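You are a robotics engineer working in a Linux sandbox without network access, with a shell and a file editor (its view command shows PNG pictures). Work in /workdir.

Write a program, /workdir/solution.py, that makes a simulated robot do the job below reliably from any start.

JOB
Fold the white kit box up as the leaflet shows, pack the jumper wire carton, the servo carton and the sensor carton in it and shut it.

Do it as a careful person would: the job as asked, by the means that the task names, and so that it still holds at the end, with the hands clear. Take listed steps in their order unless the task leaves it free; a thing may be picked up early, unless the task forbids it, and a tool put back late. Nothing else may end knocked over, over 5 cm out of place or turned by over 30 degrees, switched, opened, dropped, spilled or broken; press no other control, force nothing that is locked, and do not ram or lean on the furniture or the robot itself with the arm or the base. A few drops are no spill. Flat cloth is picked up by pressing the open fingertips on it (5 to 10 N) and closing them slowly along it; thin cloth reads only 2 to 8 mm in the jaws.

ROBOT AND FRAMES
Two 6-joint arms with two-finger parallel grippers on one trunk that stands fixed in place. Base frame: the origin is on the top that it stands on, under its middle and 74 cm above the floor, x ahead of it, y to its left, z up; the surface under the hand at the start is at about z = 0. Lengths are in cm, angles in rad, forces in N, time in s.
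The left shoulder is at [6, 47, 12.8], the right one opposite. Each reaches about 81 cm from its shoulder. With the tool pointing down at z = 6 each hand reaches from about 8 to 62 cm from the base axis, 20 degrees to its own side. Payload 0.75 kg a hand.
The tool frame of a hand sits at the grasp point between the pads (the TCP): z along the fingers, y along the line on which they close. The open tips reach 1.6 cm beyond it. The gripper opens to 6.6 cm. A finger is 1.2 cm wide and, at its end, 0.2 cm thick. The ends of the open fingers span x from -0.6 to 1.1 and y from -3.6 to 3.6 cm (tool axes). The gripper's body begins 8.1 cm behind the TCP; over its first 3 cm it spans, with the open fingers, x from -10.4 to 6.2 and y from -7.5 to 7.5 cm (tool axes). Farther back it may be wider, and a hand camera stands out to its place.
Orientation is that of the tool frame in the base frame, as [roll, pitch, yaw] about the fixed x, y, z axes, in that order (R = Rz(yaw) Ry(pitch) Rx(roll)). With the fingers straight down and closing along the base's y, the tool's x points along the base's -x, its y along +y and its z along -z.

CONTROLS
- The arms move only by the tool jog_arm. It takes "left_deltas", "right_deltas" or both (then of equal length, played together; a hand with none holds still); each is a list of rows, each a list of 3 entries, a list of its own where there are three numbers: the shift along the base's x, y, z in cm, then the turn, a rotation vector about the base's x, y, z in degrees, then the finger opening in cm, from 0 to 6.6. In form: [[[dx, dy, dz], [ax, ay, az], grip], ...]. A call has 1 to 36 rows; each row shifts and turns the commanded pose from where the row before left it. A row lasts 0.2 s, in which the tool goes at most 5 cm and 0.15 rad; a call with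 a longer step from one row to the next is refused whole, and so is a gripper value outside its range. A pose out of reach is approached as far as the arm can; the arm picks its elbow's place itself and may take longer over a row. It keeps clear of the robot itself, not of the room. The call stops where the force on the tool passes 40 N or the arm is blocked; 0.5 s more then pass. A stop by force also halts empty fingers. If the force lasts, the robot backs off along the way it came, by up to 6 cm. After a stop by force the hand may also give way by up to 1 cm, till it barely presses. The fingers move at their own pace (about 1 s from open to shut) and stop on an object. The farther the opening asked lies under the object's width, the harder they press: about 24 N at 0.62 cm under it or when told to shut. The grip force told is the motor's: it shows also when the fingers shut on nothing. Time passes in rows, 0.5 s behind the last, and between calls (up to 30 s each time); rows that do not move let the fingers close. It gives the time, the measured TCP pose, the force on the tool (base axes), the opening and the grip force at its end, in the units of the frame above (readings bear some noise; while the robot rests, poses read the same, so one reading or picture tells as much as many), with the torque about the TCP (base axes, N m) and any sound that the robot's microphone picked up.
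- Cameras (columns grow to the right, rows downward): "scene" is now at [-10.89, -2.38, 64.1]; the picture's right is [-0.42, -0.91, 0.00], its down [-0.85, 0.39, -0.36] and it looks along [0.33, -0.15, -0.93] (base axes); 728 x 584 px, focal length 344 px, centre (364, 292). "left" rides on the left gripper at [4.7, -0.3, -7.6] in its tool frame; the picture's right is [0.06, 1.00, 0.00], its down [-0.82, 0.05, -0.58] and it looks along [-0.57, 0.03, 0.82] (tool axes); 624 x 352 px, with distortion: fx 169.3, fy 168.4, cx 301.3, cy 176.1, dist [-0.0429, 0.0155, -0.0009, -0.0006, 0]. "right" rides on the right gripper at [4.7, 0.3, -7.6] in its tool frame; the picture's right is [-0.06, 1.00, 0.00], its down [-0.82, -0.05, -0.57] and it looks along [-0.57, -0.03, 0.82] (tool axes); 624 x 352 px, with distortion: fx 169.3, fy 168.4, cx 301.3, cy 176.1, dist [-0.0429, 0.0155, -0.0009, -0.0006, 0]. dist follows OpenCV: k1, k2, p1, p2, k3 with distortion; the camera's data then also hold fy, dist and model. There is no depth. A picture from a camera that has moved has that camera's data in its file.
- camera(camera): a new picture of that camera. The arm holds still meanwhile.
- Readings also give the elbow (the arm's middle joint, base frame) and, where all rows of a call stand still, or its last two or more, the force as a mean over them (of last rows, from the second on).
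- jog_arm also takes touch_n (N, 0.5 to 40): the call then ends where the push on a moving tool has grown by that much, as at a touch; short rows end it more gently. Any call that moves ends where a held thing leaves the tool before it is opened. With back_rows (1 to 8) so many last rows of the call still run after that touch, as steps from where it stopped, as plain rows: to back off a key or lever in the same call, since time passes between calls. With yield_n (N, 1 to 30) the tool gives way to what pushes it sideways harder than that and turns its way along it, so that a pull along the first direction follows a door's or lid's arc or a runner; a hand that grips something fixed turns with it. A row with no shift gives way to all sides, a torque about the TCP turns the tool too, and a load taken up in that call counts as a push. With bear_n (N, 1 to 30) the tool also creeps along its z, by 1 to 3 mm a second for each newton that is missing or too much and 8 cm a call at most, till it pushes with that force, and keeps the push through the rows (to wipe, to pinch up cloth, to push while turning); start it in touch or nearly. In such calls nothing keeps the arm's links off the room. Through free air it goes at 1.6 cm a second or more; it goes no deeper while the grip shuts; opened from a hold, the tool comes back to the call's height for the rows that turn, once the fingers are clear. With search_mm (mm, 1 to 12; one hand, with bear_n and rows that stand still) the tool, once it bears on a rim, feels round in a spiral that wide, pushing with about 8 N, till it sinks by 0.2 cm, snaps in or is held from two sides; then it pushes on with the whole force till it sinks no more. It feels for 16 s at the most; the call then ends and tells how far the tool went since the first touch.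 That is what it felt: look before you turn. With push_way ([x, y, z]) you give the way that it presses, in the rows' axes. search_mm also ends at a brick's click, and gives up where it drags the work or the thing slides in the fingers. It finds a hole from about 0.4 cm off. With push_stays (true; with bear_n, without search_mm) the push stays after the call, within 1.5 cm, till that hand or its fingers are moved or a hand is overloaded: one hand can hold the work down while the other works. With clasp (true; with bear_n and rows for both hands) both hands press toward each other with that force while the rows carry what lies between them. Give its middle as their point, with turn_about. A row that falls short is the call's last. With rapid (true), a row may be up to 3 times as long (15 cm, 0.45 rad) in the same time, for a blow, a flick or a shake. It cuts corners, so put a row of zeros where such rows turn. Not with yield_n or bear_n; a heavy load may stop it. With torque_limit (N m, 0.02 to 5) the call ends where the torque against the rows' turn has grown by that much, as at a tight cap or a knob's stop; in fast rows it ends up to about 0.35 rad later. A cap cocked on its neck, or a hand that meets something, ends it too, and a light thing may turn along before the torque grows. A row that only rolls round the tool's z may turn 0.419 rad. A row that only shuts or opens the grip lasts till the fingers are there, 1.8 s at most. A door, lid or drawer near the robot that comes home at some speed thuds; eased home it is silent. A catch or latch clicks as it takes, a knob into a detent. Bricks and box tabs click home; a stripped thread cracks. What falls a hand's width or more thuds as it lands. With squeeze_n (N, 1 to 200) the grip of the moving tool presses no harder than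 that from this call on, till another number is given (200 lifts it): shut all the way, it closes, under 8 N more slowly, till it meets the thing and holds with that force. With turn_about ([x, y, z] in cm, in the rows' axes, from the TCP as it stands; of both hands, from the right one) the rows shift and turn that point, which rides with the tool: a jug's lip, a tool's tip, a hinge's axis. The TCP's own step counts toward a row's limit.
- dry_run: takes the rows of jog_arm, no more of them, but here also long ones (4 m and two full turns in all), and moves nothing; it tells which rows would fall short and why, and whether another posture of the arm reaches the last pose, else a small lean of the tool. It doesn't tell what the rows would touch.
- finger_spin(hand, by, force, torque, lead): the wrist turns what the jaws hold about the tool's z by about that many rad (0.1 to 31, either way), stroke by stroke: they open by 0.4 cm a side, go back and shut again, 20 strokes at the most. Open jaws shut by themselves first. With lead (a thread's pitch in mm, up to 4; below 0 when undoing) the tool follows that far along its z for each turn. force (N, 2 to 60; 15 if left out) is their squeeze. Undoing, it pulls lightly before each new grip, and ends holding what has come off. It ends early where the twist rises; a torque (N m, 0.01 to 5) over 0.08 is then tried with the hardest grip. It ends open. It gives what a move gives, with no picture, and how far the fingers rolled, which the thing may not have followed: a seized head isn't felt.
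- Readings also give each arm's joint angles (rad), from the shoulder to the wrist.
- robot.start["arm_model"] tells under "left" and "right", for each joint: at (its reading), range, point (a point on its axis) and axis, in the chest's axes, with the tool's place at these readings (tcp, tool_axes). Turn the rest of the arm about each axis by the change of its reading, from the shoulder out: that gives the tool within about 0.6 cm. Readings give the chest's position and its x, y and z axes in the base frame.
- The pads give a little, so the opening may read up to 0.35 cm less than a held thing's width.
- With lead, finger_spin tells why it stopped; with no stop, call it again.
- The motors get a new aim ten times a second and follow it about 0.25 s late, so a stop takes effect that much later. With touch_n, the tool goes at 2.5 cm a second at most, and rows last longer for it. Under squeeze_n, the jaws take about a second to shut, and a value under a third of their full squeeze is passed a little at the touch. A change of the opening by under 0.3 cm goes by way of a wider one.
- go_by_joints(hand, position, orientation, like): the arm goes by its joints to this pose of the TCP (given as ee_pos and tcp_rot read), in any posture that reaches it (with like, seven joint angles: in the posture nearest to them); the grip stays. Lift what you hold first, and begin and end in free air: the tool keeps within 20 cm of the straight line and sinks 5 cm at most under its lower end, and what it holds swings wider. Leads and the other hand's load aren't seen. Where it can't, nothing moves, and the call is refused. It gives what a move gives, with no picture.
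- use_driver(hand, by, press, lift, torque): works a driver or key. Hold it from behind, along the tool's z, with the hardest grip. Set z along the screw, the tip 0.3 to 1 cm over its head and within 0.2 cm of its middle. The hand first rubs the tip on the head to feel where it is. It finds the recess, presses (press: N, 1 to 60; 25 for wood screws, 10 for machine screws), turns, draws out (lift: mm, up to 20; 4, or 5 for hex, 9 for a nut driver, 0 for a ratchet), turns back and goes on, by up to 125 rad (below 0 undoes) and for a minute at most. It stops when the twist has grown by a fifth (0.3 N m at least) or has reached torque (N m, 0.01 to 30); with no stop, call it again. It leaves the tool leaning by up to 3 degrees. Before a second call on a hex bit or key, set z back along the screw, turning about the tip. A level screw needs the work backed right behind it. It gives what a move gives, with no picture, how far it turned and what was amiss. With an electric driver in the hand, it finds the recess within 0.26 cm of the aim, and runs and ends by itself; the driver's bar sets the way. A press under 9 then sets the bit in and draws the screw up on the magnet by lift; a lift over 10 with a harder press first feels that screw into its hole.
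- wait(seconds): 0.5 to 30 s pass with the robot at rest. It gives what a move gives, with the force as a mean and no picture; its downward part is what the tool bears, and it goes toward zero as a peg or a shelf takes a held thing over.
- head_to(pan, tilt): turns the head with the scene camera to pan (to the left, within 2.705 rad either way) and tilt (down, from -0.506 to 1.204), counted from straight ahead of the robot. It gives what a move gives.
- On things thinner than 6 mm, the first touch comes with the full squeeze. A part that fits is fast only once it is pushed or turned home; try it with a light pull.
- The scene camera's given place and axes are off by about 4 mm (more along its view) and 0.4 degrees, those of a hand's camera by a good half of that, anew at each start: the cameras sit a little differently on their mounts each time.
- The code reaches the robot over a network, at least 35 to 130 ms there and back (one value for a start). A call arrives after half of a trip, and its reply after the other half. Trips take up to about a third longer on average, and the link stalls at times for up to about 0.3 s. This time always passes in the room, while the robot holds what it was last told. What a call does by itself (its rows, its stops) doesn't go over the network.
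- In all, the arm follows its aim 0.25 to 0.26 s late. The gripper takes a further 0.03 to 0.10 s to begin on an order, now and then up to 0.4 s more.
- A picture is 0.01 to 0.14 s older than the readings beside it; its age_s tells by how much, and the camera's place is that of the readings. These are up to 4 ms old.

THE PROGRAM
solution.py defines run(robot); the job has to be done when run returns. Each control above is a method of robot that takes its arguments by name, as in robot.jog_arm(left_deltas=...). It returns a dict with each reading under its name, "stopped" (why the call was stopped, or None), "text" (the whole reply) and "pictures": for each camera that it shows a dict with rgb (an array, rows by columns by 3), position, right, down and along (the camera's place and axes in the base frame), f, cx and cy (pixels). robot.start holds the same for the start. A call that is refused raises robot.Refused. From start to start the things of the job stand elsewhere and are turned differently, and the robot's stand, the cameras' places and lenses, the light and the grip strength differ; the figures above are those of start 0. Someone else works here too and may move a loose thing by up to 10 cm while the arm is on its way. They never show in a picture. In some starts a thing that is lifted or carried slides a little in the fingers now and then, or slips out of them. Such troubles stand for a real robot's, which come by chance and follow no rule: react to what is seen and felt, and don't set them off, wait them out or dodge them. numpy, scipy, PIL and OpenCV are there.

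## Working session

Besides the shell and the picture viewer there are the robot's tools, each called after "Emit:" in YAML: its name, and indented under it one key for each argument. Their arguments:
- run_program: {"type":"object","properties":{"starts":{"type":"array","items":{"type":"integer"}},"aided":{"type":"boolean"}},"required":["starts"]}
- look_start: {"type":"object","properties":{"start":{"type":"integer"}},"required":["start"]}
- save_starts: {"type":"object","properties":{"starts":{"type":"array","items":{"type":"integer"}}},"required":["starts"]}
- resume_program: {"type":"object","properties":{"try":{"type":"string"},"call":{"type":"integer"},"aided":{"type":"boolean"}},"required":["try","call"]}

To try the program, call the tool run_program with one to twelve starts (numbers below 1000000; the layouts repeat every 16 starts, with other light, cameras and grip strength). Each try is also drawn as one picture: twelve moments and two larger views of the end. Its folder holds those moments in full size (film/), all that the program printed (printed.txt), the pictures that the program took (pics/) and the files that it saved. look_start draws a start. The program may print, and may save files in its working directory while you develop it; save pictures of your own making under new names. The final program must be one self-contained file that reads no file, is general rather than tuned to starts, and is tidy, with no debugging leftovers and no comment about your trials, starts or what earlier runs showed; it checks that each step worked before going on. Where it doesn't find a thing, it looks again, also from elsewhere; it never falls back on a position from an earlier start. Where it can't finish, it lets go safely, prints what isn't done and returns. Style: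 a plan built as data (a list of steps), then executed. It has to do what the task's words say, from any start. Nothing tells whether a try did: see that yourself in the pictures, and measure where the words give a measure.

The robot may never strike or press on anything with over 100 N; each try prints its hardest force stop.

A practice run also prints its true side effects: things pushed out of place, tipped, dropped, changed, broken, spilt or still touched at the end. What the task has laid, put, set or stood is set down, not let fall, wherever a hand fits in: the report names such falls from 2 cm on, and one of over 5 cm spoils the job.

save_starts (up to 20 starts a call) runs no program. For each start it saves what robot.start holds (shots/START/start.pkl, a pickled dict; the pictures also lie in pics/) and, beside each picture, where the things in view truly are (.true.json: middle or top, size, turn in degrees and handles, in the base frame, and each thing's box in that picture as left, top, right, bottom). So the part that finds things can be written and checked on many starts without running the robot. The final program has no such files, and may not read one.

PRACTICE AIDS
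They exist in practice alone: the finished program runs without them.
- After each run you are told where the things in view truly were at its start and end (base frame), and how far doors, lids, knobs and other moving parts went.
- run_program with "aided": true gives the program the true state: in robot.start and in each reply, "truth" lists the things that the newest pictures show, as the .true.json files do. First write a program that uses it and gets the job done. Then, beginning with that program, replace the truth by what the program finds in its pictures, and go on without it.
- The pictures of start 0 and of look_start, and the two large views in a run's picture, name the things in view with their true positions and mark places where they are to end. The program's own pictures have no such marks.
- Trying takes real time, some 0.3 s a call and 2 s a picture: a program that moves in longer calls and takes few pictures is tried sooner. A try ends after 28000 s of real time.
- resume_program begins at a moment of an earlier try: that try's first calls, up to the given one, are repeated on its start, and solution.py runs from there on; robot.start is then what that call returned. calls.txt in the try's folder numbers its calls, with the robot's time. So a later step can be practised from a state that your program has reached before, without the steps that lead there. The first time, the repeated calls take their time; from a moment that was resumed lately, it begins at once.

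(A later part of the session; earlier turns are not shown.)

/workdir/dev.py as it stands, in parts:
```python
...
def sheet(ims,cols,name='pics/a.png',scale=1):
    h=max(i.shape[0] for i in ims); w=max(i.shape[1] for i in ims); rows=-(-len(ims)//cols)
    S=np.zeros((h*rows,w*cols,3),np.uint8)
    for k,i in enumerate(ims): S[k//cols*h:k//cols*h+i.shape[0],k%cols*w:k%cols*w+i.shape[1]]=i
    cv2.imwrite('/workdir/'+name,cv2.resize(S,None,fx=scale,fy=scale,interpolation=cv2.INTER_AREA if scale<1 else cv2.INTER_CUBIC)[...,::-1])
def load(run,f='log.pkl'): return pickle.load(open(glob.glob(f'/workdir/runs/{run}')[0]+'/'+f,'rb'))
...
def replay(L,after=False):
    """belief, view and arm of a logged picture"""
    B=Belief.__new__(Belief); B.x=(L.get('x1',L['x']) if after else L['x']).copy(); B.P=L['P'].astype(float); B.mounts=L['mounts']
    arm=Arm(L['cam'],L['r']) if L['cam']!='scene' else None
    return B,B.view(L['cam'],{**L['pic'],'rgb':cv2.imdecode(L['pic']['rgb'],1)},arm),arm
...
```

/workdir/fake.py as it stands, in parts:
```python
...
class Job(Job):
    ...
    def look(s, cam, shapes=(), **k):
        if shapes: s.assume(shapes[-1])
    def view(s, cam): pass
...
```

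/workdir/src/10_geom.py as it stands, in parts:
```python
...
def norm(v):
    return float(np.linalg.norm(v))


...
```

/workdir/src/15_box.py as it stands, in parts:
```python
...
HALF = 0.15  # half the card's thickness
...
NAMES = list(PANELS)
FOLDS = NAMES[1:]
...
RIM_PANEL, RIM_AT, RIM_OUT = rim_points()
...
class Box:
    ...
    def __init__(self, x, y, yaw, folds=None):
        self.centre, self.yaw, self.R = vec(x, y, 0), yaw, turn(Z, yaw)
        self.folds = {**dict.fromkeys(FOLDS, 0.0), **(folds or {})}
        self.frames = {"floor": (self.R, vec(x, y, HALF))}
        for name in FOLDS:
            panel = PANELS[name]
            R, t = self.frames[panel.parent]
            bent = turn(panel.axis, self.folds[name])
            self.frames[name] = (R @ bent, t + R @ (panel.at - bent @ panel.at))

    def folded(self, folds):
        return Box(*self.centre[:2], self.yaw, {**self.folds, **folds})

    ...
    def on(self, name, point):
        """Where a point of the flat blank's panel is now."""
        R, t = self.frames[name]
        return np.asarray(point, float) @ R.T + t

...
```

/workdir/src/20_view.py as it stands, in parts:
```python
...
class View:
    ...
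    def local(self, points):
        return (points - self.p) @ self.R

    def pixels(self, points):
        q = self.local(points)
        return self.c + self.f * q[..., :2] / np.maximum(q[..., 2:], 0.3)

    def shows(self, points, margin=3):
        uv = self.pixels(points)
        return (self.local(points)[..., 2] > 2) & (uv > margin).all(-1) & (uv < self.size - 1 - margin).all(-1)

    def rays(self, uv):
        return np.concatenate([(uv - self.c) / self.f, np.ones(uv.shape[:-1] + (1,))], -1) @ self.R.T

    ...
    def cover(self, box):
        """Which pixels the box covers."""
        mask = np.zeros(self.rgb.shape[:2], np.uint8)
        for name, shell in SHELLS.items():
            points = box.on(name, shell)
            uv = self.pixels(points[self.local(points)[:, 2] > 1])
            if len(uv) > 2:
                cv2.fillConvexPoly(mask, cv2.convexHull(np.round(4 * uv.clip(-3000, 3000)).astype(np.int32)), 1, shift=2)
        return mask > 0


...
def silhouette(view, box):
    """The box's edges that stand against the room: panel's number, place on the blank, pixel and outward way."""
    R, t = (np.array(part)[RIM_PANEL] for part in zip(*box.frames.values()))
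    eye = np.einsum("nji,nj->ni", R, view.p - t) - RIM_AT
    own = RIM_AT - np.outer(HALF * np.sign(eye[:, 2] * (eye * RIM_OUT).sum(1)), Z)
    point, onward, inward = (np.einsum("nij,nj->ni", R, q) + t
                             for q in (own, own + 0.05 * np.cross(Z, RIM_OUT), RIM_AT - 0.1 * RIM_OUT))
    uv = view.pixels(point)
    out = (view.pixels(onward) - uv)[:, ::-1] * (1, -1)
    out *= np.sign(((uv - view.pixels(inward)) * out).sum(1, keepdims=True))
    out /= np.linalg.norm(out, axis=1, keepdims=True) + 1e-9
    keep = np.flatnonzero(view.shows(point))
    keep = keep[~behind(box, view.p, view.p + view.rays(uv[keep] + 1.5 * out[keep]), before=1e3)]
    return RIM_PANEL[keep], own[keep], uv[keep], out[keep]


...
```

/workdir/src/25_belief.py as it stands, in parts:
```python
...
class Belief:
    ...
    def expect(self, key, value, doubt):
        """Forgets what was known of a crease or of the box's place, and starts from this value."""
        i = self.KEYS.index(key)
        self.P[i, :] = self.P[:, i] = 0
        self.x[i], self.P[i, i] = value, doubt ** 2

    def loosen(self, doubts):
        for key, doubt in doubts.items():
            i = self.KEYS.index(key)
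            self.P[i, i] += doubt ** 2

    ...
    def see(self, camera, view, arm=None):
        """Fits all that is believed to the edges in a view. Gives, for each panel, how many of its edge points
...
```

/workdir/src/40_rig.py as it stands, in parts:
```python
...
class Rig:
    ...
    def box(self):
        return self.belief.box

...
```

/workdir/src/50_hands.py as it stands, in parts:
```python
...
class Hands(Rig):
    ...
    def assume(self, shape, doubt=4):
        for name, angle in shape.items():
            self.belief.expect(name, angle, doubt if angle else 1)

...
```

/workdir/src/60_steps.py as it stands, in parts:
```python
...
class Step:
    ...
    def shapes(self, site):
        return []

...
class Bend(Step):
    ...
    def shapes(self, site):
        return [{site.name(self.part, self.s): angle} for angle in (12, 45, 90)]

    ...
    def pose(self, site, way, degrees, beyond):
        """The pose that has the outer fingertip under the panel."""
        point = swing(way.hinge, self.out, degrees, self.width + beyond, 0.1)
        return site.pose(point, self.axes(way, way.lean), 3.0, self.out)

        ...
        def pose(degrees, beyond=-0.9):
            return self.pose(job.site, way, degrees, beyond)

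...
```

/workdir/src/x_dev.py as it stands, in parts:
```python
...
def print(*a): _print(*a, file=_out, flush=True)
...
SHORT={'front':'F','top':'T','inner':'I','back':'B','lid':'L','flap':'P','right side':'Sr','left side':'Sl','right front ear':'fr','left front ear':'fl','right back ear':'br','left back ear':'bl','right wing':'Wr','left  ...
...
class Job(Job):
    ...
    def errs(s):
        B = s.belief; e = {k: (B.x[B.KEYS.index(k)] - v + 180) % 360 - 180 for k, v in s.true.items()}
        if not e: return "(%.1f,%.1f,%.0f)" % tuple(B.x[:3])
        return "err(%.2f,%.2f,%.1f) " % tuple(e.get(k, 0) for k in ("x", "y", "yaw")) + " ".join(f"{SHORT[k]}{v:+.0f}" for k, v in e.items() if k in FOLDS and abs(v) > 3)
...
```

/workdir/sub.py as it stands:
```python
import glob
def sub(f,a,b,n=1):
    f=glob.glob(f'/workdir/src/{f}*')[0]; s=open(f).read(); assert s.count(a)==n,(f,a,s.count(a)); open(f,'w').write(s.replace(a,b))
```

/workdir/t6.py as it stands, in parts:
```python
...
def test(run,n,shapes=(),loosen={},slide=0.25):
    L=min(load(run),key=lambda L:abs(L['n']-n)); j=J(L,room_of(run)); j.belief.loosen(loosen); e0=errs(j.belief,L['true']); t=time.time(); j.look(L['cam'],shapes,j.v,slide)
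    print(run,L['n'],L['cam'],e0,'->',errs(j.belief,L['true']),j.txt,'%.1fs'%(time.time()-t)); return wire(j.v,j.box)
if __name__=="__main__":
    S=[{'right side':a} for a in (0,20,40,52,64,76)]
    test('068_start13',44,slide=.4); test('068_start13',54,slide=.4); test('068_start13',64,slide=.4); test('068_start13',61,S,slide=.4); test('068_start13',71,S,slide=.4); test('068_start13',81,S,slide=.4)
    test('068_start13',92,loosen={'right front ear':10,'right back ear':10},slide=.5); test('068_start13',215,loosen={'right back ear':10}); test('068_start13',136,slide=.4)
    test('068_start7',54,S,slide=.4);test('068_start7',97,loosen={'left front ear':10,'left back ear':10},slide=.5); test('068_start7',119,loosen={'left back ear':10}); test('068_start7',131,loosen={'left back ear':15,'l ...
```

View /workdir/pics/a.png

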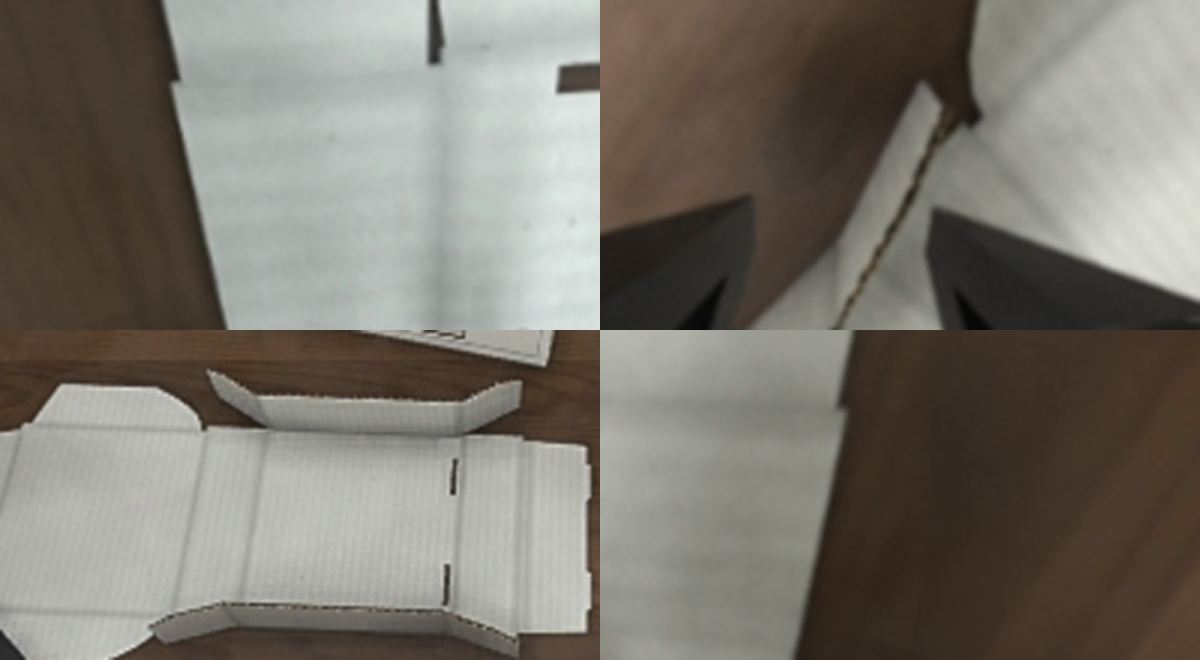

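```bash
cd /workdir; python3 - <<'EOF'
from sub import sub
sub('15','''SHELLS =''','''RIM_BROWN = (RIM_OUT[:, 0] * np.sign(RIM_AT[:, 0]) > 0.7) & ~np.isin(RIM_PANEL, [NAMES.index(n) for n in ("floor", "lid")])
SHELLS =''')
sub('20','''np.sign(eye[:, 2] * (eye * RIM_OUT).sum(1)), Z)''','''np.sign(eye[:, 2] * np.where(RIM_BROWN, -1, (eye * RIM_OUT).sum(1))), Z)''')
sub('60','''*map(pose, np.arange(start, 76, 8)), pose(76))
            job.look(hand, [{name: angle} for angle in (0, 20, 40, 52, 64, 76)])''','''*map(pose, np.arange(start, 100, 8)), pose(100))
            job.look(hand, [{name: 0}, {name: 92}])''')
sub('60','np.linspace(84, self.top, 10)','np.linspace(106, self.top, 8)')
EOF
cat > t7.py <<'EOF'
from t6 import *
SS={'left side':4,'right side':4}
for r,n in (('068_start13',92),('068_start13',193),('068_start13',210),('068_start7',65),('068_start7',97),('068_start7',113),('068_start7',145)):
    L=min(load(r),key=lambda L:abs(L['n']-n)); B=replay(L)[0]
    test(r,n,loosen={k:(4 if 'side' in k else 14) for k in FOLDS if abs(B.box.folds[k])>5 and B.box.folds[k]<100-30*('ear' in k)},slide=.5)
EOF
python3 t7.py; export OMP_NUM_THREADS=1 OPENBLAS_NUM_THREADS=1; timeout 570 python3 fake.py
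```

```text
068_start13 92 scene (0.63,0.37,4.7) Sr+7 fr-27 br-27 -> (0.19,-0.20,0.3) Sr+7 fr+16 br+7 225/337 bad=0.01 0.2s
068_start13 193 scene (0.11,-0.36,0.4) Sr+4 fr-27 br-26 -> (0.24,-0.21,-0.2) Sr+4 318/413 bad=0.01 0.3s
068_start13 210 scene (0.28,-0.18,-1.1) Sr+4 fr-27 br-26 -> (0.27,-0.18,-0.6) Sr+4 fr-3 306/411 bad=0.01 0.3s
068_start7 65 scene (0.52,-0.63,-1.5) fr-7 br-7 -> (-0.09,-0.64,-0.4) br+9 259/377 bad=0.01 0.3s
068_start7 97 scene (-0.58,-0.72,1.5) Sr+6 Sl+6 fl-22 bl-22 -> (-0.13,-0.60,0.1) Sr+6 Sl+5 bl+12 359/419 bad=0.00 0.3s
068_start7 113 scene (-0.10,-0.62,0.1) Sl+5 fl-21 bl-22 -> (-0.09,-0.55,-0.5) Sl+6 347/391 bad=0.01 0.3s
068_start7 145 scene (-0.10,-0.64,-0.5) Sl+19 fl-21 bl+27 -> (-0.03,-0.55,-0.5) Sl+19 fl+18 bl+27 337/397 bad=0.01 0.3s
-- 0: 6 moves 2 asides 743s cpu 55s The box is folded, packed and shut.
-- 1: 9 moves 1 asides 774s cpu 52s The box is folded, packed and shut.
-- 2: 7 moves 1 asides 764s cpu 53s The box is folded, packed and shut.
-- 3: 10 moves 1 asides 799s cpu 55s The box is folded, packed and shut.
-- 4: 9 moves 0 asides 725s cpu 50s The box is folded, packed and shut.
-- 5: 8 moves 0 asides 715s cpu 49s The box is folded, packed and shut.
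-- 6: 6 moves 0 asides 715s cpu 44s The box is folded, packed and shut.
-- 7: 7 moves 0 asides 697s cpu 45s The box is folded, packed and shut.
-- 8: 11 moves 1 asides 831s cpu 60s The box is folded, packed and shut.
-- 9: 9 moves 1 asides 631s cpu 51s Trouble with the far wing: there is no room for the far wing.
Trouble with the far wing: there is no room for the far wing.
Not done: the far wing, the near wing, the flap, the lid.
-- 10: 6 moves 1 asides 731s cpu 44s The box is folded, packed and shut.
-- 11: 5 moves 1 asides 710s cpu 47s The box is folded, packed and shut.
-- 12: 7 moves 0 asides 710s cpu 53s The box is folded, packed and shut.
-- 13: 10 moves 0 asides 745s cpu 55s The box is folded, packed and shut.
-- 14: 9 moves 1 asides 744s cpu 52s The box is folded, packed and shut.
-- 15: 5 moves 1 asides 323s cpu 34s Trouble with the near front ear: there is no room for the near front ear.
Trouble with the near front ear: there is no room for the near front ear.
Not done: the near front ear, the front wall, the inner wall, the jumper wire carton, the servo carton, the sensor carton, the far wing, the near wing, the flap, the lid.
```

```bash
cd /workdir; python3 - <<'EOF'
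from sub import sub
sub('20','view.rays(uv[keep] + 1.5 * out[keep]), before=1e3)]','view.rays(uv[keep] + beyond[keep, None] * out[keep]), before=1e3)]')
sub('20','''    keep = np.flatnonzero(view.shows(point))
''','''    keep = np.flatnonzero(view.shows(point))
    beyond = 1.5 + RIM_BROWN * 2 * HALF * view.f / np.linalg.norm(point - view.p, axis=1)
''')
EOF
python3 t7.py; python3 - <<'EOF'
from t6 import *
L=min(load('068_start7'),key=lambda L:abs(L['n']-97)); B,v,_=replay(L); B.expect('right side',89,4); B.expect('left side',88,4); B.expect('left front ear',-17,4); B.expect('left back ear',-17,4); B.loosen({'x':.5,'y':.5,'yaw':2})
S=B.see('scene',v); print({SHORT.get(k,k):(int(S.found[k]),int(S.shown[k])) for k in NAMES}, errs(B,L['true'],1))
k=5; im=cv2.resize(v.rgb[200:320,190:410],None,fx=k,fy=k,interpolation=cv2.INTER_CUBIC)
for p,g in zip(S.uv,S.good): cv2.circle(im,tuple(int((a-b+.5)*k) for a,b in zip(p,(190,200))),2,(0,255,0) if g else (255,0,0),-1)
sheet([im],1)
EOF
```

```text
068_start13 92 scene (0.63,0.37,4.7) Sr+7 fr-27 br-27 -> (0.19,-0.19,0.3) Sr+7 fr+16 br+7 224/336 bad=0.01 0.3s
068_start13 193 scene (0.11,-0.36,0.4) Sr+4 fr-27 br-26 -> (0.24,-0.21,-0.2) Sr+4 320/420 bad=0.01 0.3s
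068_start13 210 scene (0.28,-0.18,-1.1) Sr+4 fr-27 br-26 -> (0.27,-0.18,-0.6) Sr+4 fr-3 306/416 bad=0.01 0.3s
068_start7 65 scene (0.52,-0.63,-1.5) fr-7 br-7 -> (-0.09,-0.64,-0.4) br+9 259/376 bad=0.01 0.3s
068_start7 97 scene (-0.58,-0.72,1.5) Sr+6 Sl+6 fl-22 bl-22 -> (-0.13,-0.60,0.1) Sr+6 Sl+5 bl+12 359/426 bad=0.00 0.3s
068_start7 113 scene (-0.10,-0.62,0.1) Sl+5 fl-21 bl-22 -> (-0.09,-0.55,-0.5) Sl+6 348/393 bad=0.01 0.3s
068_start7 145 scene (-0.10,-0.64,-0.5) Sl+19 fl-21 bl+27 -> (-0.03,-0.55,-0.5) Sl+19 fl+18 bl+27 337/396 bad=0.01 0.3s
{'floor': (43, 43), 'F': (10, 13), 'T': (0, 0), 'I': (64, 64), 'B': (11, 14), 'L': (6, 8), 'P': (45, 55), 'Sr': (0, 1), 'fr': (19, 21), 'br': (20, 23), 'Wr': (45, 46), 'Sl': (42, 43), 'fl': (23, 23), 'bl': (20, 22), 'Wl': (22, 43)} (-0.10,-0.60,0.1) br+1
```

View /workdir/pics/a.png

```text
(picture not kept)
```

```bash
cd /workdir; python3 - <<'EOF'
from sub import sub
sub('20','RIM_AT - 0.1 * RIM_OUT))','own - 0.1 * RIM_OUT))')
EOF
python3 t7.py
```

```text
068_start13 92 scene (0.63,0.37,4.7) Sr+7 fr-27 br-27 -> (0.20,-0.20,0.3) fr+15 br+3 293/406 bad=0.01 0.2s
068_start13 193 scene (0.11,-0.36,0.4) Sr+4 fr-27 br-26 -> (0.26,-0.21,-0.2)  395/480 bad=0.02 0.3s
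068_start13 210 scene (0.28,-0.18,-1.1) Sr+4 fr-27 br-26 -> (0.29,-0.18,-0.6)  377/476 bad=0.02 0.3s
068_start7 65 scene (0.52,-0.63,-1.5) fr-7 br-7 -> (-0.08,-0.64,-0.4) br+8 318/441 bad=0.01 0.2s
068_start7 97 scene (-0.58,-0.72,1.5) Sr+6 Sl+6 fl-22 bl-22 -> (-0.11,-0.60,0.2) Sl+5 bl+12 426/490 bad=0.01 0.3s
068_start7 113 scene (-0.10,-0.62,0.1) Sl+5 fl-21 bl-22 -> (-0.09,-0.54,-0.4) Sl+6 409/456 bad=0.01 0.3s
068_start7 145 scene (-0.10,-0.64,-0.5) Sl+19 fl-21 bl+27 -> (-0.02,-0.54,-0.4) Sl+19 fl+18 bl+27 397/458 bad=0.01 0.3s
```

```bash
cd /workdir; python3 - <<'EOF'
from sub import sub
sub('50','''        for name in FOLDS:
            if self.belief.doubt(name) > 7:
                offsets = np.arange(-11, 12) * self.belief.doubt(name) / 4
                angles = self.box.folds[name] + offsets
                scores = [votes[view.cover(self.box.folded({name: angle}))].sum() for angle in angles] - np.abs(offsets)
                self.belief.expect(name, angles[np.argmax(scores)], 5)
        self.belief.loosen({"x": slide, "y": slide, "yaw": 3.5 * slide})
''','''        vague = {name: (angle, doubt) for name, angle in self.box.folds.items() if (doubt := self.belief.doubt(name)) > 7}
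        self.belief.loosen({"x": slide, "y": slide, "yaw": 3.5 * slide})
        if vague:
            self.belief.see(camera, view, self.arms.get(camera))
        for name, (angle, doubt) in vague.items():
            offsets = np.arange(-14, 15) * doubt / 5
            scores = [votes[view.cover(self.box.folded({name: angle + off}))].sum() - abs(off) / 2 for off in offsets]
            self.belief.expect(name, angle + offsets[np.argmax(scores)], 4)
''')
sub('20','''        """Which pixels the box covers."""
        mask = np.zeros(self.rgb.shape[:2], np.uint8)
        for name, shell in SHELLS.items():
            points = box.on(name, shell)
            uv = self.pixels(points[self.local(points)[:, 2] > 1])
            if len(uv) > 2:
                cv2.fillConvexPoly(mask, cv2.convexHull(np.round(4 * uv.clip(-3000, 3000)).astype(np.int32)), 1, shift=2)
''','''        """Which pixels show the box's white faces."""
        mask = np.zeros(self.rgb.shape[:2], np.uint8)
        cuts = [(name, shell[np.abs(shell[:, 0]) > 14], 0) for name, shell in SHELLS.items()]
        for name, shell, white in [(*face, 1) for face in SHELLS.items()] + cuts:
            points = box.on(name, shell)
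            uv = self.pixels(points[self.local(points)[:, 2] > 1])
            if len(uv) > 2:
                cv2.fillConvexPoly(mask, cv2.convexHull(np.round(4 * uv.clip(-3000, 3000)).astype(np.int32)), white, shift=2)
''')
EOF
python3 t7.py; python3 t6.py | grep -v leads | tail -7; ./mk
```

```text
068_start13 92 scene (0.63,0.37,4.7) Sr+7 fr-27 br-27 -> (0.19,-0.19,0.3)  324/426 bad=0.00 0.4s
068_start13 193 scene (0.11,-0.36,0.4) Sr+4 fr-27 br-26 -> (0.26,-0.20,-0.3)  404/488 bad=0.01 0.5s
068_start13 210 scene (0.28,-0.18,-1.1) Sr+4 fr-27 br-26 -> (0.28,-0.18,-0.6)  378/476 bad=0.01 0.4s
068_start7 65 scene (0.52,-0.63,-1.5) fr-7 br-7 -> (-0.09,-0.63,-0.3)  346/444 bad=0.00 0.4s
068_start7 97 scene (-0.58,-0.72,1.5) Sr+6 Sl+6 fl-22 bl-22 -> (-0.09,-0.62,0.1) Sl+6 435/481 bad=0.00 0.4s
068_start7 113 scene (-0.10,-0.62,0.1) Sl+5 fl-21 bl-22 -> (-0.08,-0.55,-0.5) Sl+6 407/456 bad=0.00 0.4s
068_start7 145 scene (-0.10,-0.64,-0.5) Sl+19 fl-21 bl+27 -> (-0.02,-0.54,-0.4) Sl+18 fl+17 404/460 bad=0.00 0.4s
068_start13 92 scene (0.63,0.37,4.7) Sr+7 fr-27 br-27 -> (0.19,-0.20,0.3)  324/426 bad=0.00 0.4s
068_start13 215 left (0.20,-0.38,-0.5) Sr+4 fr-27 br-26 -> (0.16,-0.27,-0.6) Sr+4 fr-27 br-4 90/380 bad=0.01 0.3s
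068_start13 136 left (-0.55,-0.40,0.4) Sr+4 fr-28 br-27 -> (0.24,-0.32,0.4) Sr+4 br-27 111/190 bad=0.00 0.3s
068_start7 54 left (0.52,-0.93,-1.5) Sr-61 -> (-0.00,-0.63,-0.7)  104/197 bad=0.00 0.1s
068_start7 97 scene (-0.58,-0.72,1.5) Sr+6 Sl+6 fl-22 bl-22 -> (-0.10,-0.62,0.1) Sr+6 Sl+6 372/483 bad=0.00 0.4s
068_start7 119 left (-0.20,-0.76,-0.5) Sl+5 fl-21 bl-22 -> (-0.11,-0.70,-0.1) Sl+6 fl-3 146/400 bad=0.01 0.3s
068_start7 131 scene (-0.15,-0.75,-0.5) Sl+19 fl-21 bl-26 -> (-0.08,-0.58,-0.4) Sl-8 fl+3 359/453 bad=0.01 0.4s
```

```bash
cd /workdir; python3 - <<'EOF'
from sub import sub
sub('60','job.assume({name: self.rest})','job.assume({name: self.rest}, 8 if self.part == "side" else 4)')
sub('50','''        for name, (angle, doubt) in vague.items():''','''        for name, (angle, doubt) in reversed(vague.items()):''')
sub('58','''        self.look("scene", [{name: self.box.folds[name] for name in shapes[0]}, *shapes] if shapes else (), view, 0.5)''','''        self.look("scene", [{}, *shapes], view, 0.5)''')
sub('50','''        if shapes:
            self.assume(shapes[0], 5)
''','''        if len(shapes) > 1:
''')
EOF
./mk
```

```text
(no output)
```

Emit:
run_program:
  starts: [13,4,7,11,0,1]
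  aided: true

```text
start 13: the program ran to its end; ended at 913 s after 402 calls; force stops 1, the hardest at 40 N; side effects: pack box back is still touched; picture: runs/069_start13/film.png
truly, at the start (base frame, cm): white kit box middle [18.2, 14.4, 0.2], turned -1.0 degrees; jumper wire carton middle [11.3, -16.4, 0.9], turned -61.0 degrees; white kit box inside top [18.2, 14.6, 0.3], turned -1.0 degrees; servo carton middle [1.3, -18.0, 1.0], turned -139.0 degrees; sensor carton middle [31.7, -15.8, 1.0], turned 161.0 degrees; box leaflet middle [48.7, 17.8, 13.3], turned -70.0 degrees; white kit box right side middle [29.9, 14.3, 0.2], turned to 0.0 degrees (shut 90.0, open 0.0); white kit box right front ear middle [29.8, 3.0, 0.2], turned to -0.0 degrees (shut 90.0, open 0.0); white kit box inner wall middle [18.0, -2.5, 0.2], turned to -0.0 degrees (shut 90.0, open 0.0); white kit box right back ear middle [30.1, 25.5, 0.2], turned to 0.0 degrees (shut 90.0, open 0.0); white kit box front wall middle [18.1, 3.2, 0.2], turned to -0.0 degrees (shut 90.0, open 0.0); white kit box wall top middle [18.0, 0.3, 0.2], turned to -0.0 degrees (shut 90.0, open 0.0); white kit box back wall middle [18.4, 25.7, 0.2], turned to -0.0 degrees (shut 90.0, open 0.0); label printer power button middle [48.1, -40.2, 8.3], slid to -0.0 (shut 0.0, open 0.2); white kit box right lid wing middle [29.2, 36.6, 0.2], turned to 0.0 degrees (shut 90.0, open 0.0); white kit box left side middle [6.5, 14.6, 0.2], turned to 0.0 degrees (shut 90.0, open 0.0)
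truly, at the end (base frame, cm): white kit box middle [22.6, 11.8, 0.2], turned 34.0 degrees; jumper wire carton middle [11.3, -16.4, 0.9], turned -61.0 degrees; white kit box inside top [22.5, 11.9, 0.3], turned 34.0 degrees; servo carton middle [1.3, -18.0, 1.0], turned -139.0 degrees; sensor carton middle [31.7, -15.8, 1.0], turned 161.0 degrees; white kit box back wall middle [16.3, 21.1, 0.2], turned to -0.0 degrees (shut 90.0, open 0.0); white kit box left front ear middle [19.7, -3.4, 2.5], turned to -28.1 degrees (shut 90.0, open 0.0); white kit box right back ear middle [23.2, 22.2, 2.7], turned to 90.4 degrees (shut 90.0, open 0.0); white kit box left back ear middle [12.4, 14.9, 3.1], turned to 89.9 degrees (shut 90.0, open 0.0); white kit box lid middle [10.4, 29.9, 0.2], turned to 0.1 degrees (shut 90.0, open 0.0); white kit box left side middle [14.7, 6.5, 2.7], turned to 82.0 degrees (shut 90.0, open 0.0); white kit box right lid wing middle [19.0, 36.2, 0.2], turned to 0.1 degrees (shut 90.0, open 0.0); white kit box right side middle [30.2, 16.9, 2.7], turned to 89.1 degrees (shut 90.0, open 0.0); white kit box front wall middle [28.9, 2.5, 0.2], turned to 0.1 degrees (shut 90.0, open 0.0); white kit box wall top middle [30.5, 0.1, 0.2], turned to 0.4 degrees (shut 90.0, open 0.0); white kit box inner wall middle [32.1, -2.3, 0.2], turned to -0.0 degrees (shut 90.0, open 0.0)
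truly, parts that move: white kit box right side turns from 90 (shut) to 0 (open) degrees: 0 at the start, 0 to 160.8 on the way, 89.1 at the end; white kit box right front ear turns from 90 (shut) to 0 (open) degrees: -0 at the start, -78.4 to 150.9 on the way, 90.2 at the end; white kit box inner wall turns from 90 (shut) to 0 (open) degrees: -0 at the start, -0 to -0 on the way, -0 at the end; white kit box right back ear turns from 90 (shut) to 0 (open) degrees: 0 at the start, -78.3 to 151.4 on the way, 90.4 at the end; white kit box front wall turns from 90 (shut) to 0 (open) degrees: -0 at the start, -0.1 to 0.3 on the way, 0.1 at the end; white kit box wall top turns from 90 (shut) to 0 (open) degrees: -0 at the start, -0.1 to 0.4 on the way, 0.4 at the end; white kit box back wall turns from 90 (shut) to 0 (open) degrees: -0 at the start, -0.6 to 0.2 on the way, -0 at the end; label printer power button slides from 0 (shut) to 2 (open) mm: -0 at the start, -0 to -0 on the way, -0 at the end

start 4: the program ran to its end; ended at 1537 s after 660 calls; force stops 0; side effects: none; picture: runs/069_start4/film.png
truly, at the start (base frame, cm): white kit box middle [11.0, -17.4, 0.2], turned 172.0 degrees; jumper wire carton middle [14.4, 15.8, 0.9], turned -82.0 degrees; white kit box inside top [11.0, -17.6, 0.3], turned 172.0 degrees; servo carton middle [23.2, 10.0, 1.0], turned -98.0 degrees; sensor carton middle [0.9, 11.0, 1.0], turned 93.0 degrees; white kit box left side middle [22.6, -19.1, 0.2], turned to 0.0 degrees (shut 90.0, open 0.0); white kit box left front ear middle [24.2, -7.9, 0.2], turned to -0.0 degrees (shut 90.0, open 0.0); white kit box left back ear middle [21.0, -30.1, 0.2], turned to 0.0 degrees (shut 90.0, open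 0.0); white kit box inner wall middle [13.4, -0.6, 0.2], turned to -0.0 degrees (shut 90.0, open 0.0); white kit box front wall middle [12.6, -6.3, 0.2], turned to -0.0 degrees (shut 90.0, open 0.0); white kit box wall top middle [13.0, -3.4, 0.2], turned to -0.0 degrees (shut 90.0, open 0.0); white kit box back wall middle [9.4, -28.5, 0.2], turned to -0.0 degrees (shut 90.0, open 0.0); white kit box left lid wing middle [18.4, -40.9, 0.2], turned to 0.0 degrees (shut 90.0, open 0.0); white kit box lid middle [7.9, -39.1, 0.2], turned to 0.0 degrees (shut 90.0, open 0.0); white kit box right side middle [-0.6, -15.7, 0.2], turned to 0.0 degrees (shut 90.0, open 0.0); white kit box right front ear middle [1.0, -4.6, 0.2], turned to -0.0 degrees (shut 90.0, open 0.0)
truly, at the end (base frame, cm): white kit box middle [21.8, 7.1, 0.2], turned 179.0 degrees; white kit box inside top [21.8, 6.9, 0.3], turned 179.0 degrees; white kit box wall top middle [21.9, 15.4, 5.2], turned to 91.7 degrees (shut 90.0, open 0.0); white kit box lid flap middle [21.9, 14.6, 4.4], turned to 90.2 degrees (shut 90.0, open 0.0); white kit box front wall middle [21.9, 15.8, 2.7], turned to 89.4 degrees (shut 90.0, open 0.0); white kit box inner wall middle [21.9, 15.1, 2.7], turned to 87.5 degrees (shut 90.0, open 0.0); white kit box lid middle [21.8, 6.3, 5.9], turned to 88.4 degrees (shut 90.0, open 0.0); white kit box right lid wing middle [13.5, 7.0, 4.0], turned to 100.8 degrees (shut 90.0, open 0.0); white kit box right side middle [12.6, 7.3, 2.7], turned to 89.7 degrees (shut 90.0, open 0.0)
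truly, parts that move: white kit box left side turns from 90 (shut) to 0 (open) degrees: 0 at the start, 0 to 160 on the way, 89.9 at the end; white kit box left front ear turns from 90 (shut) to 0 (open) degrees: -0 at the start, -75.6 to 150.3 on the way, 90 at the end; white kit box left back ear turns from 90 (shut) to 0 (open) degrees: 0 at the start, -75.6 to 152 on the way, 89.4 at the end; white kit box inner wall turns from 90 (shut) to 0 (open) degrees: -0 at the start, -0.2 to 109.2 on the way, 87.5 at the end; white kit box front wall turns from 90 (shut) to 0 (open) degrees: -0 at the start, -0.7 to 90.5 on the way, 89.4 at the end; white kit box wall top turns from 90 (shut) to 0 (open) degrees: -0 at the start, -0.2 to 97.1 on the way, 91.7 at the end; white kit box back wall turns from 90 (shut) to 0 (open) degrees: -0 at the start, -0.8 to 90.5 on the way, 87.2 at the end; white kit box left lid wing turns from 90 (shut) to 0 (open) degrees: 0 at the start, 0 to 167.9 on the way, 99.5 at the end

start 7: the program ran to its end; ended at 1340 s after 537 calls; force stops 2, the hardest at 51 N; side effects: none; picture: runs/069_start7/film.png
truly, at the start (base frame, cm): white kit box middle [17.9, 11.6, 0.2], turned 4.0 degrees; jumper wire carton middle [17.7, -15.2, 0.9], turned -75.0 degrees; white kit box inside top [17.9, 11.8, 0.3], turned 4.0 degrees; servo carton middle [28.2, -17.9, 1.0], turned 138.0 degrees; sensor carton middle [1.0, -11.7, 1.0], turned 171.0 degrees; white kit box right side middle [29.6, 12.4, 0.2], turned to 0.0 degrees (shut 90.0, open 0.0); box leaflet middle [52.1, 13.6, 13.3], turned -103.0 degrees; white kit box right front ear middle [30.4, 1.2, 0.2], turned to -0.0 degrees (shut 90.0, open 0.0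); white kit box right back ear middle [28.9, 23.5, 0.2], turned to 0.0 degrees (shut 90.0, open 0.0); white kit box front wall middle [18.7, 0.4, 0.2], turned to -0.0 degrees (shut 90.0, open 0.0); white kit box wall top middle [18.9, -2.5, 0.2], turned to -0.0 degrees (shut 90.0, open 0.0); white kit box inner wall middle [19.1, -5.3, 0.2], turned to -0.0 degrees (shut 90.0, open 0.0); white kit box back wall middle [17.2, 22.8, 0.2], turned to -0.0 degrees (shut 90.0, open 0.0); white kit box right lid wing middle [27.1, 34.5, 0.2], turned to 0.0 degrees (shut 90.0, open 0.0); white kit box left side middle [6.2, 10.8, 0.2], turned to 0.0 degrees (shut 90.0, open 0.0); white kit box left front ear middle [7.0, -0.4, 0.2], turned to -0.0 degrees (shut 90.0, open 0.0)
truly, at the end (base frame, cm): white kit box middle [17.6, -6.2, 0.2], turned -3.0 degrees; white kit box inside top [17.6, -6.0, 0.3], turned -3.0 degrees; label printer power button middle [48.1, -40.2, 8.3], slid to -0.0 (shut 0.0, open 0.2); white kit box wall top middle [17.2, -14.5, 5.2], turned to 94.9 degrees (shut 90.0, open 0.0); white kit box front wall middle [17.2, -14.9, 2.7], turned to 89.5 degrees (shut 90.0, open 0.0); white kit box inner wall middle [17.2, -14.1, 2.7], turned to 84.3 degrees (shut 90.0, open 0.0); white kit box lid flap middle [17.3, -13.7, 3.1], turned to 87.2 degrees (shut 90.0, open 0.0); label printer middle [56.9, -37.0, 6.5], turned -92.0 degrees; white kit box lid middle [17.7, -5.5, 5.2], turned to 92.5 degrees (shut 90.0, open 0.0); white kit box right side middle [26.8, -6.6, 2.7], turned to 90.2 degrees (shut 90.0, open 0.0); white kit box right lid wing middle [26.1, -6.2, 3.3], turned to 97.8 degrees (shut 90.0, open 0.0)
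truly, parts that move: white kit box right side turns from 90 (shut) to 0 (open) degrees: 0 at the start, 0 to 160.4 on the way, 90.2 at the end; white kit box right front ear turns from 90 (shut) to 0 (open) degrees: -0 at the start, -76.9 to 151.2 on the way, 89.6 at the end; white kit box right back ear turns from 90 (shut) to 0 (open) degrees: 0 at the start, -76.8 to 151.8 on the way, 89.5 at the end; white kit box front wall turns from 90 (shut) to 0 (open) degrees: -0 at the start, -0.1 to 90.5 on the way, 89.5 at the end; white kit box wall top turns from 90 (shut) to 0 (open) degrees: -0 at the start, -0.1 to 97.4 on the way, 94.9 at the end; white kit box inner wall turns from 90 (shut) to 0 (open) degrees: -0 at the start, -1 to 111.5 on the way, 84.3 at the end; white kit box back wall turns from 90 (shut) to 0 (open) degrees: -0 at the start, -0.6 to 90.5 on the way, 87.6 at the end; white kit box right lid wing turns from 90 (shut) to 0 (open) degrees: 0 at the start, 0 to 167.8 on the way, 97.8 at the end

start 11: the program ran to its end; ended at 685 s after 387 calls; force stops 0; side effects: pack box is still touched; picture: runs/069_start11/film.png
truly, at the start (base frame, cm): white kit box middle [21.5, -9.0, 0.2], turned 169.0 degrees; jumper wire carton middle [17.0, 19.0, 0.9], turned 63.0 degrees; white kit box inside top [21.5, -9.2, 0.3], turned 169.0 degrees; servo carton middle [33.4, 22.4, 1.0], turned -151.0 degrees; sensor carton middle [0.1, 13.8, 1.0], turned 147.0 degrees; white kit box left side middle [33.0, -11.2, 0.2], turned to 0.0 degrees (shut 90.0, open 0.0); white kit box left front ear middle [35.1, -0.2, 0.2], turned to -0.0 degrees (shut 90.0, open 0.0); white kit box left back ear middle [30.9, -22.2, 0.2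], turned to 0.0 degrees (shut 90.0, open 0.0); white kit box front wall middle [23.6, 2.0, 0.2], turned to -0.0 degrees (shut 90.0, open 0.0); white kit box wall top middle [24.2, 4.8, 0.2], turned to -0.0 degrees (shut 90.0, open 0.0); white kit box back wall middle [19.4, -20.0, 0.2], turned to -0.0 degrees (shut 90.0, open 0.0); white kit box inner wall middle [24.7, 7.6, 0.2], turned to -0.0 degrees (shut 90.0, open 0.0); white kit box right side middle [10.0, -6.8, 0.2], turned to 0.0 degrees (shut 90.0, open 0.0); white kit box left lid wing middle [27.8, -32.9, 0.2], turned to 0.0 degrees (shut 90.0, open 0.0); white kit box right front ear middle [12.2, 4.3, 0.2], turned to -0.0 degrees (shut 90.0, open 0.0); white kit box lid middle [17.4, -30.5, 0.2], turned to 0.0 degrees (shut 90.0, open 0.0)
truly, at the end (base frame, cm): white kit box middle [30.9, -10.6, 0.2], turned -178.0 degrees; jumper wire carton middle [17.0, 19.0, 0.9], turned 63.0 degrees; white kit box inside top [30.9, -10.8, 0.3], turned -178.0 degrees; servo carton middle [33.4, 22.4, 1.0], turned -151.0 degrees; sensor carton middle [0.1, 13.8, 1.0], turned 147.0 degrees; white kit box left side middle [40.2, -10.3, 2.7], turned to 86.6 degrees (shut 90.0, open 0.0); white kit box right side middle [19.1, -10.9, 0.2], turned to 0.0 degrees (shut 90.0, open 0.0); white kit box left front ear middle [41.9, 0.2, 2.6], turned to -43.8 degrees (shut 90.0, open 0.0); white kit box front wall middle [30.5, 0.6, 0.2], turned to 0.0 degrees (shut 90.0, open 0.0); white kit box left back ear middle [42.4, -20.6, 2.6], turned to -43.9 degrees (shut 90.0, open 0.0); white kit box back wall middle [31.2, -21.8, 0.2], turned to 0.0 degrees (shut 90.0, open 0.0); white kit box wall top middle [30.5, 3.5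, 0.2], turned to -0.1 degrees (shut 90.0, open 0.0); white kit box right front ear middle [18.8, 0.3, 0.2], turned to 0.1 degrees (shut 90.0, open 0.0); white kit box right back ear middle [19.5, -22.1, 0.2], turned to 0.3 degrees (shut 90.0, open 0.0); white kit box inner wall middle [30.4, 6.4, 0.2], turned to 0.0 degrees (shut 90.0, open 0.0); white kit box lid middle [31.5, -32.5, 0.2], turned to -0.0 degrees (shut 90.0, open 0.0)
truly, parts that move: white kit box left side turns from 90 (shut) to 0 (open) degrees: 0 at the start, 0 to 160.6 on the way, 86.6 at the end; white kit box left front ear turns from 90 (shut) to 0 (open) degrees: -0 at the start, -77.6 to -0 on the way, -43.8 at the end; white kit box left back ear turns from 90 (shut) to 0 (open) degrees: 0 at the start, -77.5 to 0.2 on the way, -43.9 at the end; white kit box front wall turns from 90 (shut) to 0 (open) degrees: -0 at the start, -0 to 0.2 on the way, 0 at the end; white kit box wall top turns from 90 (shut) to 0 (open) degrees: -0 at the start, -0.1 to -0 on the way, -0.1 at the end; white kit box back wall turns from 90 (shut) to 0 (open) degrees: -0 at the start, -0.1 to 0.1 on the way, 0 at the end; white kit box inner wall turns from 90 (shut) to 0 (open) degrees: -0 at the start, -0 to 0.1 on the way, 0 at the end; white kit box right side turns from 90 (shut) to 0 (open) degrees: 0 at the start, 0 to 1.3 on the way, 0 at the end

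start 0: the program ran to its end; ended at 416 s after 233 calls; force stops 0; side effects: none; picture: runs/069_start0/film.png
truly, at the start (base frame, cm): white kit box middle [19.4, 6.6, 0.2], turned 23.0 degrees; jumper wire carton middle [11.9, -18.2, 0.9], turned -110.0 degrees; white kit box inside top [19.3, 6.7, 0.3], turned 23.0 degrees; servo carton middle [0.5, -18.0, 1.0], turned -83.0 degrees; sensor carton middle [7.7, -30.9, 1.0], turned -67.0 degrees; white kit box right front ear middle [34.6, 0.9, 0.2], turned to -0.0 degrees (shut 90.0, open 0.0); white kit box front wall middle [23.9, -3.7, 0.2], turned to -0.0 degrees (shut 90.0, open 0.0); white kit box wall top middle [25.0, -6.4, 0.2], turned to -0.0 degrees (shut 90.0, open 0.0); white kit box inner wall middle [26.1, -9.0, 0.2], turned to -0.0 degrees (shut 90.0, open 0.0); white kit box right side middle [30.1, 11.3, 0.2], turned to 0.0 degrees (shut 90.0, open 0.0); label printer power button middle [48.1, -40.2, 8.3], slid to -0.0 (shut 0.0, open 0.2); white kit box left front ear middle [13.1, -8.4, 0.2], turned to -0.0 degrees (shut 90.0, open 0.0); white kit box left side middle [8.6, 1.9, 0.2], turned to 0.0 degrees (shut 90.0, open 0.0); white kit box right back ear middle [25.6, 21.5, 0.2], turned to 0.0 degrees (shut 90.0, open 0.0); white kit box back wall middle [14.9, 16.9, 0.2], turned to -0.0 degrees (shut 90.0, open 0.0); box leaflet middle [44.9, 23.8, 13.3], turned -84.0 degrees
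truly, at the end (base frame, cm): white kit box middle [14.9, -7.4, 0.2], turned 6.0 degrees; jumper wire carton middle [33.7, -50.7, 0.9], turned -110.0 degrees; white kit box inside top [14.9, -7.3, 0.3], turned 6.0 degrees; servo carton middle [24.6, -47.7, 1.0], turned -81.0 degrees; sensor carton middle [7.2, -31.2, 1.0], turned -59.0 degrees; white kit box left front ear middle [4.4, -19.8, 0.2], turned to 0.0 degrees (shut 90.0, open 0.0); white kit box inner wall middle [16.6, -24.3, 0.2], turned to -0.0 degrees (shut 90.0, open 0.0); white kit box wall top middle [16.3, -21.5, 0.2], turned to -0.0 degrees (shut 90.0, open 0.0); white kit box front wall middle [16.0, -18.6, 0.2], turned to 0.1 degrees (shut 90.0, open 0.0); white kit box left side middle [3.2, -8.6, 0.2], turned to -0.4 degrees (shut 90.0, open 0.0); white kit box right front ear middle [27.7, -17.5, 0.2], turned to 0.1 degrees (shut 90.0, open 0.0); white kit box right side middle [26.5, -6.3, 0.2], turned to 0.0 degrees (shut 90.0, open 0.0); white kit box lid flap middle [11.6, 24.6, 0.2], turned to 0.1 degrees (shut 90.0, open 0.0); white kit box left back ear middle [2.1, 2.5, 0.2], turned to 0.0 degrees (shut 90.0, open 0.0); box leaflet middle [44.9, 23.8, 13.3], turned -84.0 degrees; white kit box back wall middle [13.7, 3.7, 0.2], turned to -0.1 degrees (shut 90.0, open 0.0)
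truly, parts that move: white kit box right front ear turns from 90 (shut) to 0 (open) degrees: -0 at the start, -0 to 0.1 on the way, 0.1 at the end; white kit box front wall turns from 90 (shut) to 0 (open) degrees: -0 at the start, -0 to 0.1 on the way, 0.1 at the end; white kit box wall top turns from 90 (shut) to 0 (open) degrees: -0 at the start, -0 to -0 on the way, -0 at the end; white kit box inner wall turns from 90 (shut) to 0 (open) degrees: -0 at the start, -0 to -0 on the way, -0 at the end; white kit box right side turns from 90 (shut) to 0 (open) degrees: 0 at the start, 0 to 0.2 on the way, 0 at the end; label printer power button slides from 0 (shut) to 2 (open) mm: -0 at the start, -0 to -0 on the way, -0 at the end; white kit box left front ear turns from 90 (shut) to 0 (open) degrees: -0 at the start, -0 to 0.2 on the way, 0 at the end; white kit box left side turns from 90 (shut) to 0 (open) degrees: 0 at the start, -0.4 to 0.4 on the way, -0.4 at the end

start 1: the program ran to its end; ended at 1267 s after 516 calls; force stops 0; side effects: none; picture: runs/069_start1/film.png
truly, at the start (base frame, cm): white kit box middle [12.0, -20.1, 0.2], turned -157.0 degrees; jumper wire carton middle [14.5, 23.1, 0.9], turned -7.0 degrees; white kit box inside top [12.1, -20.2, 0.3], turned -157.0 degrees; servo carton middle [21.1, 3.2, 1.0], turned -105.0 degrees; sensor carton middle [13.0, 10.6, 1.0], turned 10.0 degrees; white kit box left back ear middle [27.1, -25.9, 0.2], turned to 0.0 degrees (shut 90.0, open 0.0); white kit box left lid wing middle [30.4, -36.5, 0.2], turned to 0.0 degrees (shut 90.0, open 0.0); white kit box left side middle [22.8, -15.6, 0.2], turned to 0.0 degrees (shut 90.0, open 0.0); white kit box left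 front ear middle [18.5, -5.2, 0.2], turned to -0.0 degrees (shut 90.0, open 0.0); white kit box back wall middle [16.3, -30.4, 0.2], turned to -0.0 degrees (shut 90.0, open 0.0); white kit box lid middle [20.4, -40.3, 0.2], turned to 0.0 degrees (shut 90.0, open 0.0); white kit box lid flap middle [24.3, -49.8, 0.2], turned to 0.0 degrees (shut 90.0, open 0.0); white kit box inner wall middle [5.5, -4.4, 0.2], turned to -0.0 degrees (shut 90.0, open 0.0); white kit box wall top middle [6.6, -7.0, 0.2], turned to -0.0 degrees (shut 90.0, open 0.0); white kit box front wall middle [7.7, -9.7, 0.2], turned to -0.0 degrees (shut 90.0, open 0.0); white kit box right back ear middle [5.5, -34.9, 0.2], turned to 0.0 degrees (shut 90.0, open 0.0)
truly, at the end (base frame, cm): white kit box middle [18.1, 5.5, 0.2], turned -174.0 degrees; white kit box wall top middle [17.2, 13.8, 5.2], turned to 94.9 degrees (shut 90.0, open 0.0); white kit box front wall middle [17.2, 14.1, 2.7], turned to 89.5 degrees (shut 90.0, open 0.0); white kit box inner wall middle [17.3, 13.4, 2.7], turned to 84.3 degrees (shut 90.0, open 0.0); white kit box lid flap middle [17.3, 13.0, 3.2], turned to 87.3 degrees (shut 90.0, open 0.0); white kit box left side middle [27.2, 6.5, 2.7], turned to 90.0 degrees (shut 90.0, open 0.0)
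truly, parts that move: white kit box left back ear turns from 90 (shut) to 0 (open) degrees: 0 at the start, -69.8 to 151 on the way, 89.5 at the end; white kit box left lid wing turns from 90 (shut) to 0 (open) degrees: 0 at the start, 0 to 158.7 on the way, 94.6 at the end; white kit box left side turns from 90 (shut) to 0 (open) degrees: 0 at the start, 0 to 158.2 on the way, 90 at the end; white kit box left front ear turns from 90 (shut) to 0 (open) degrees: -0 at the start, -69.9 to 149.5 on the way, 89.6 at the end; white kit box back wall turns from 90 (shut) to 0 (open) degrees: -0 at the start, -1.8 to 90.5 on the way, 87.6 at the end; white kit box lid turns from 90 (shut) to 0 (open) degrees: 0 at the start, -0.7 to 92.4 on the way, 92.4 at the end; white kit box lid flap turns from 90 (shut) to 0 (open) degrees: 0 at the start, 0 to 122.7 on the way, 87.3 at the end; white kit box inner wall turns from 90 (shut) to 0 (open) degrees: -0 at the start, -1.1 to 111.1 on the way, 84.3 at the end
```

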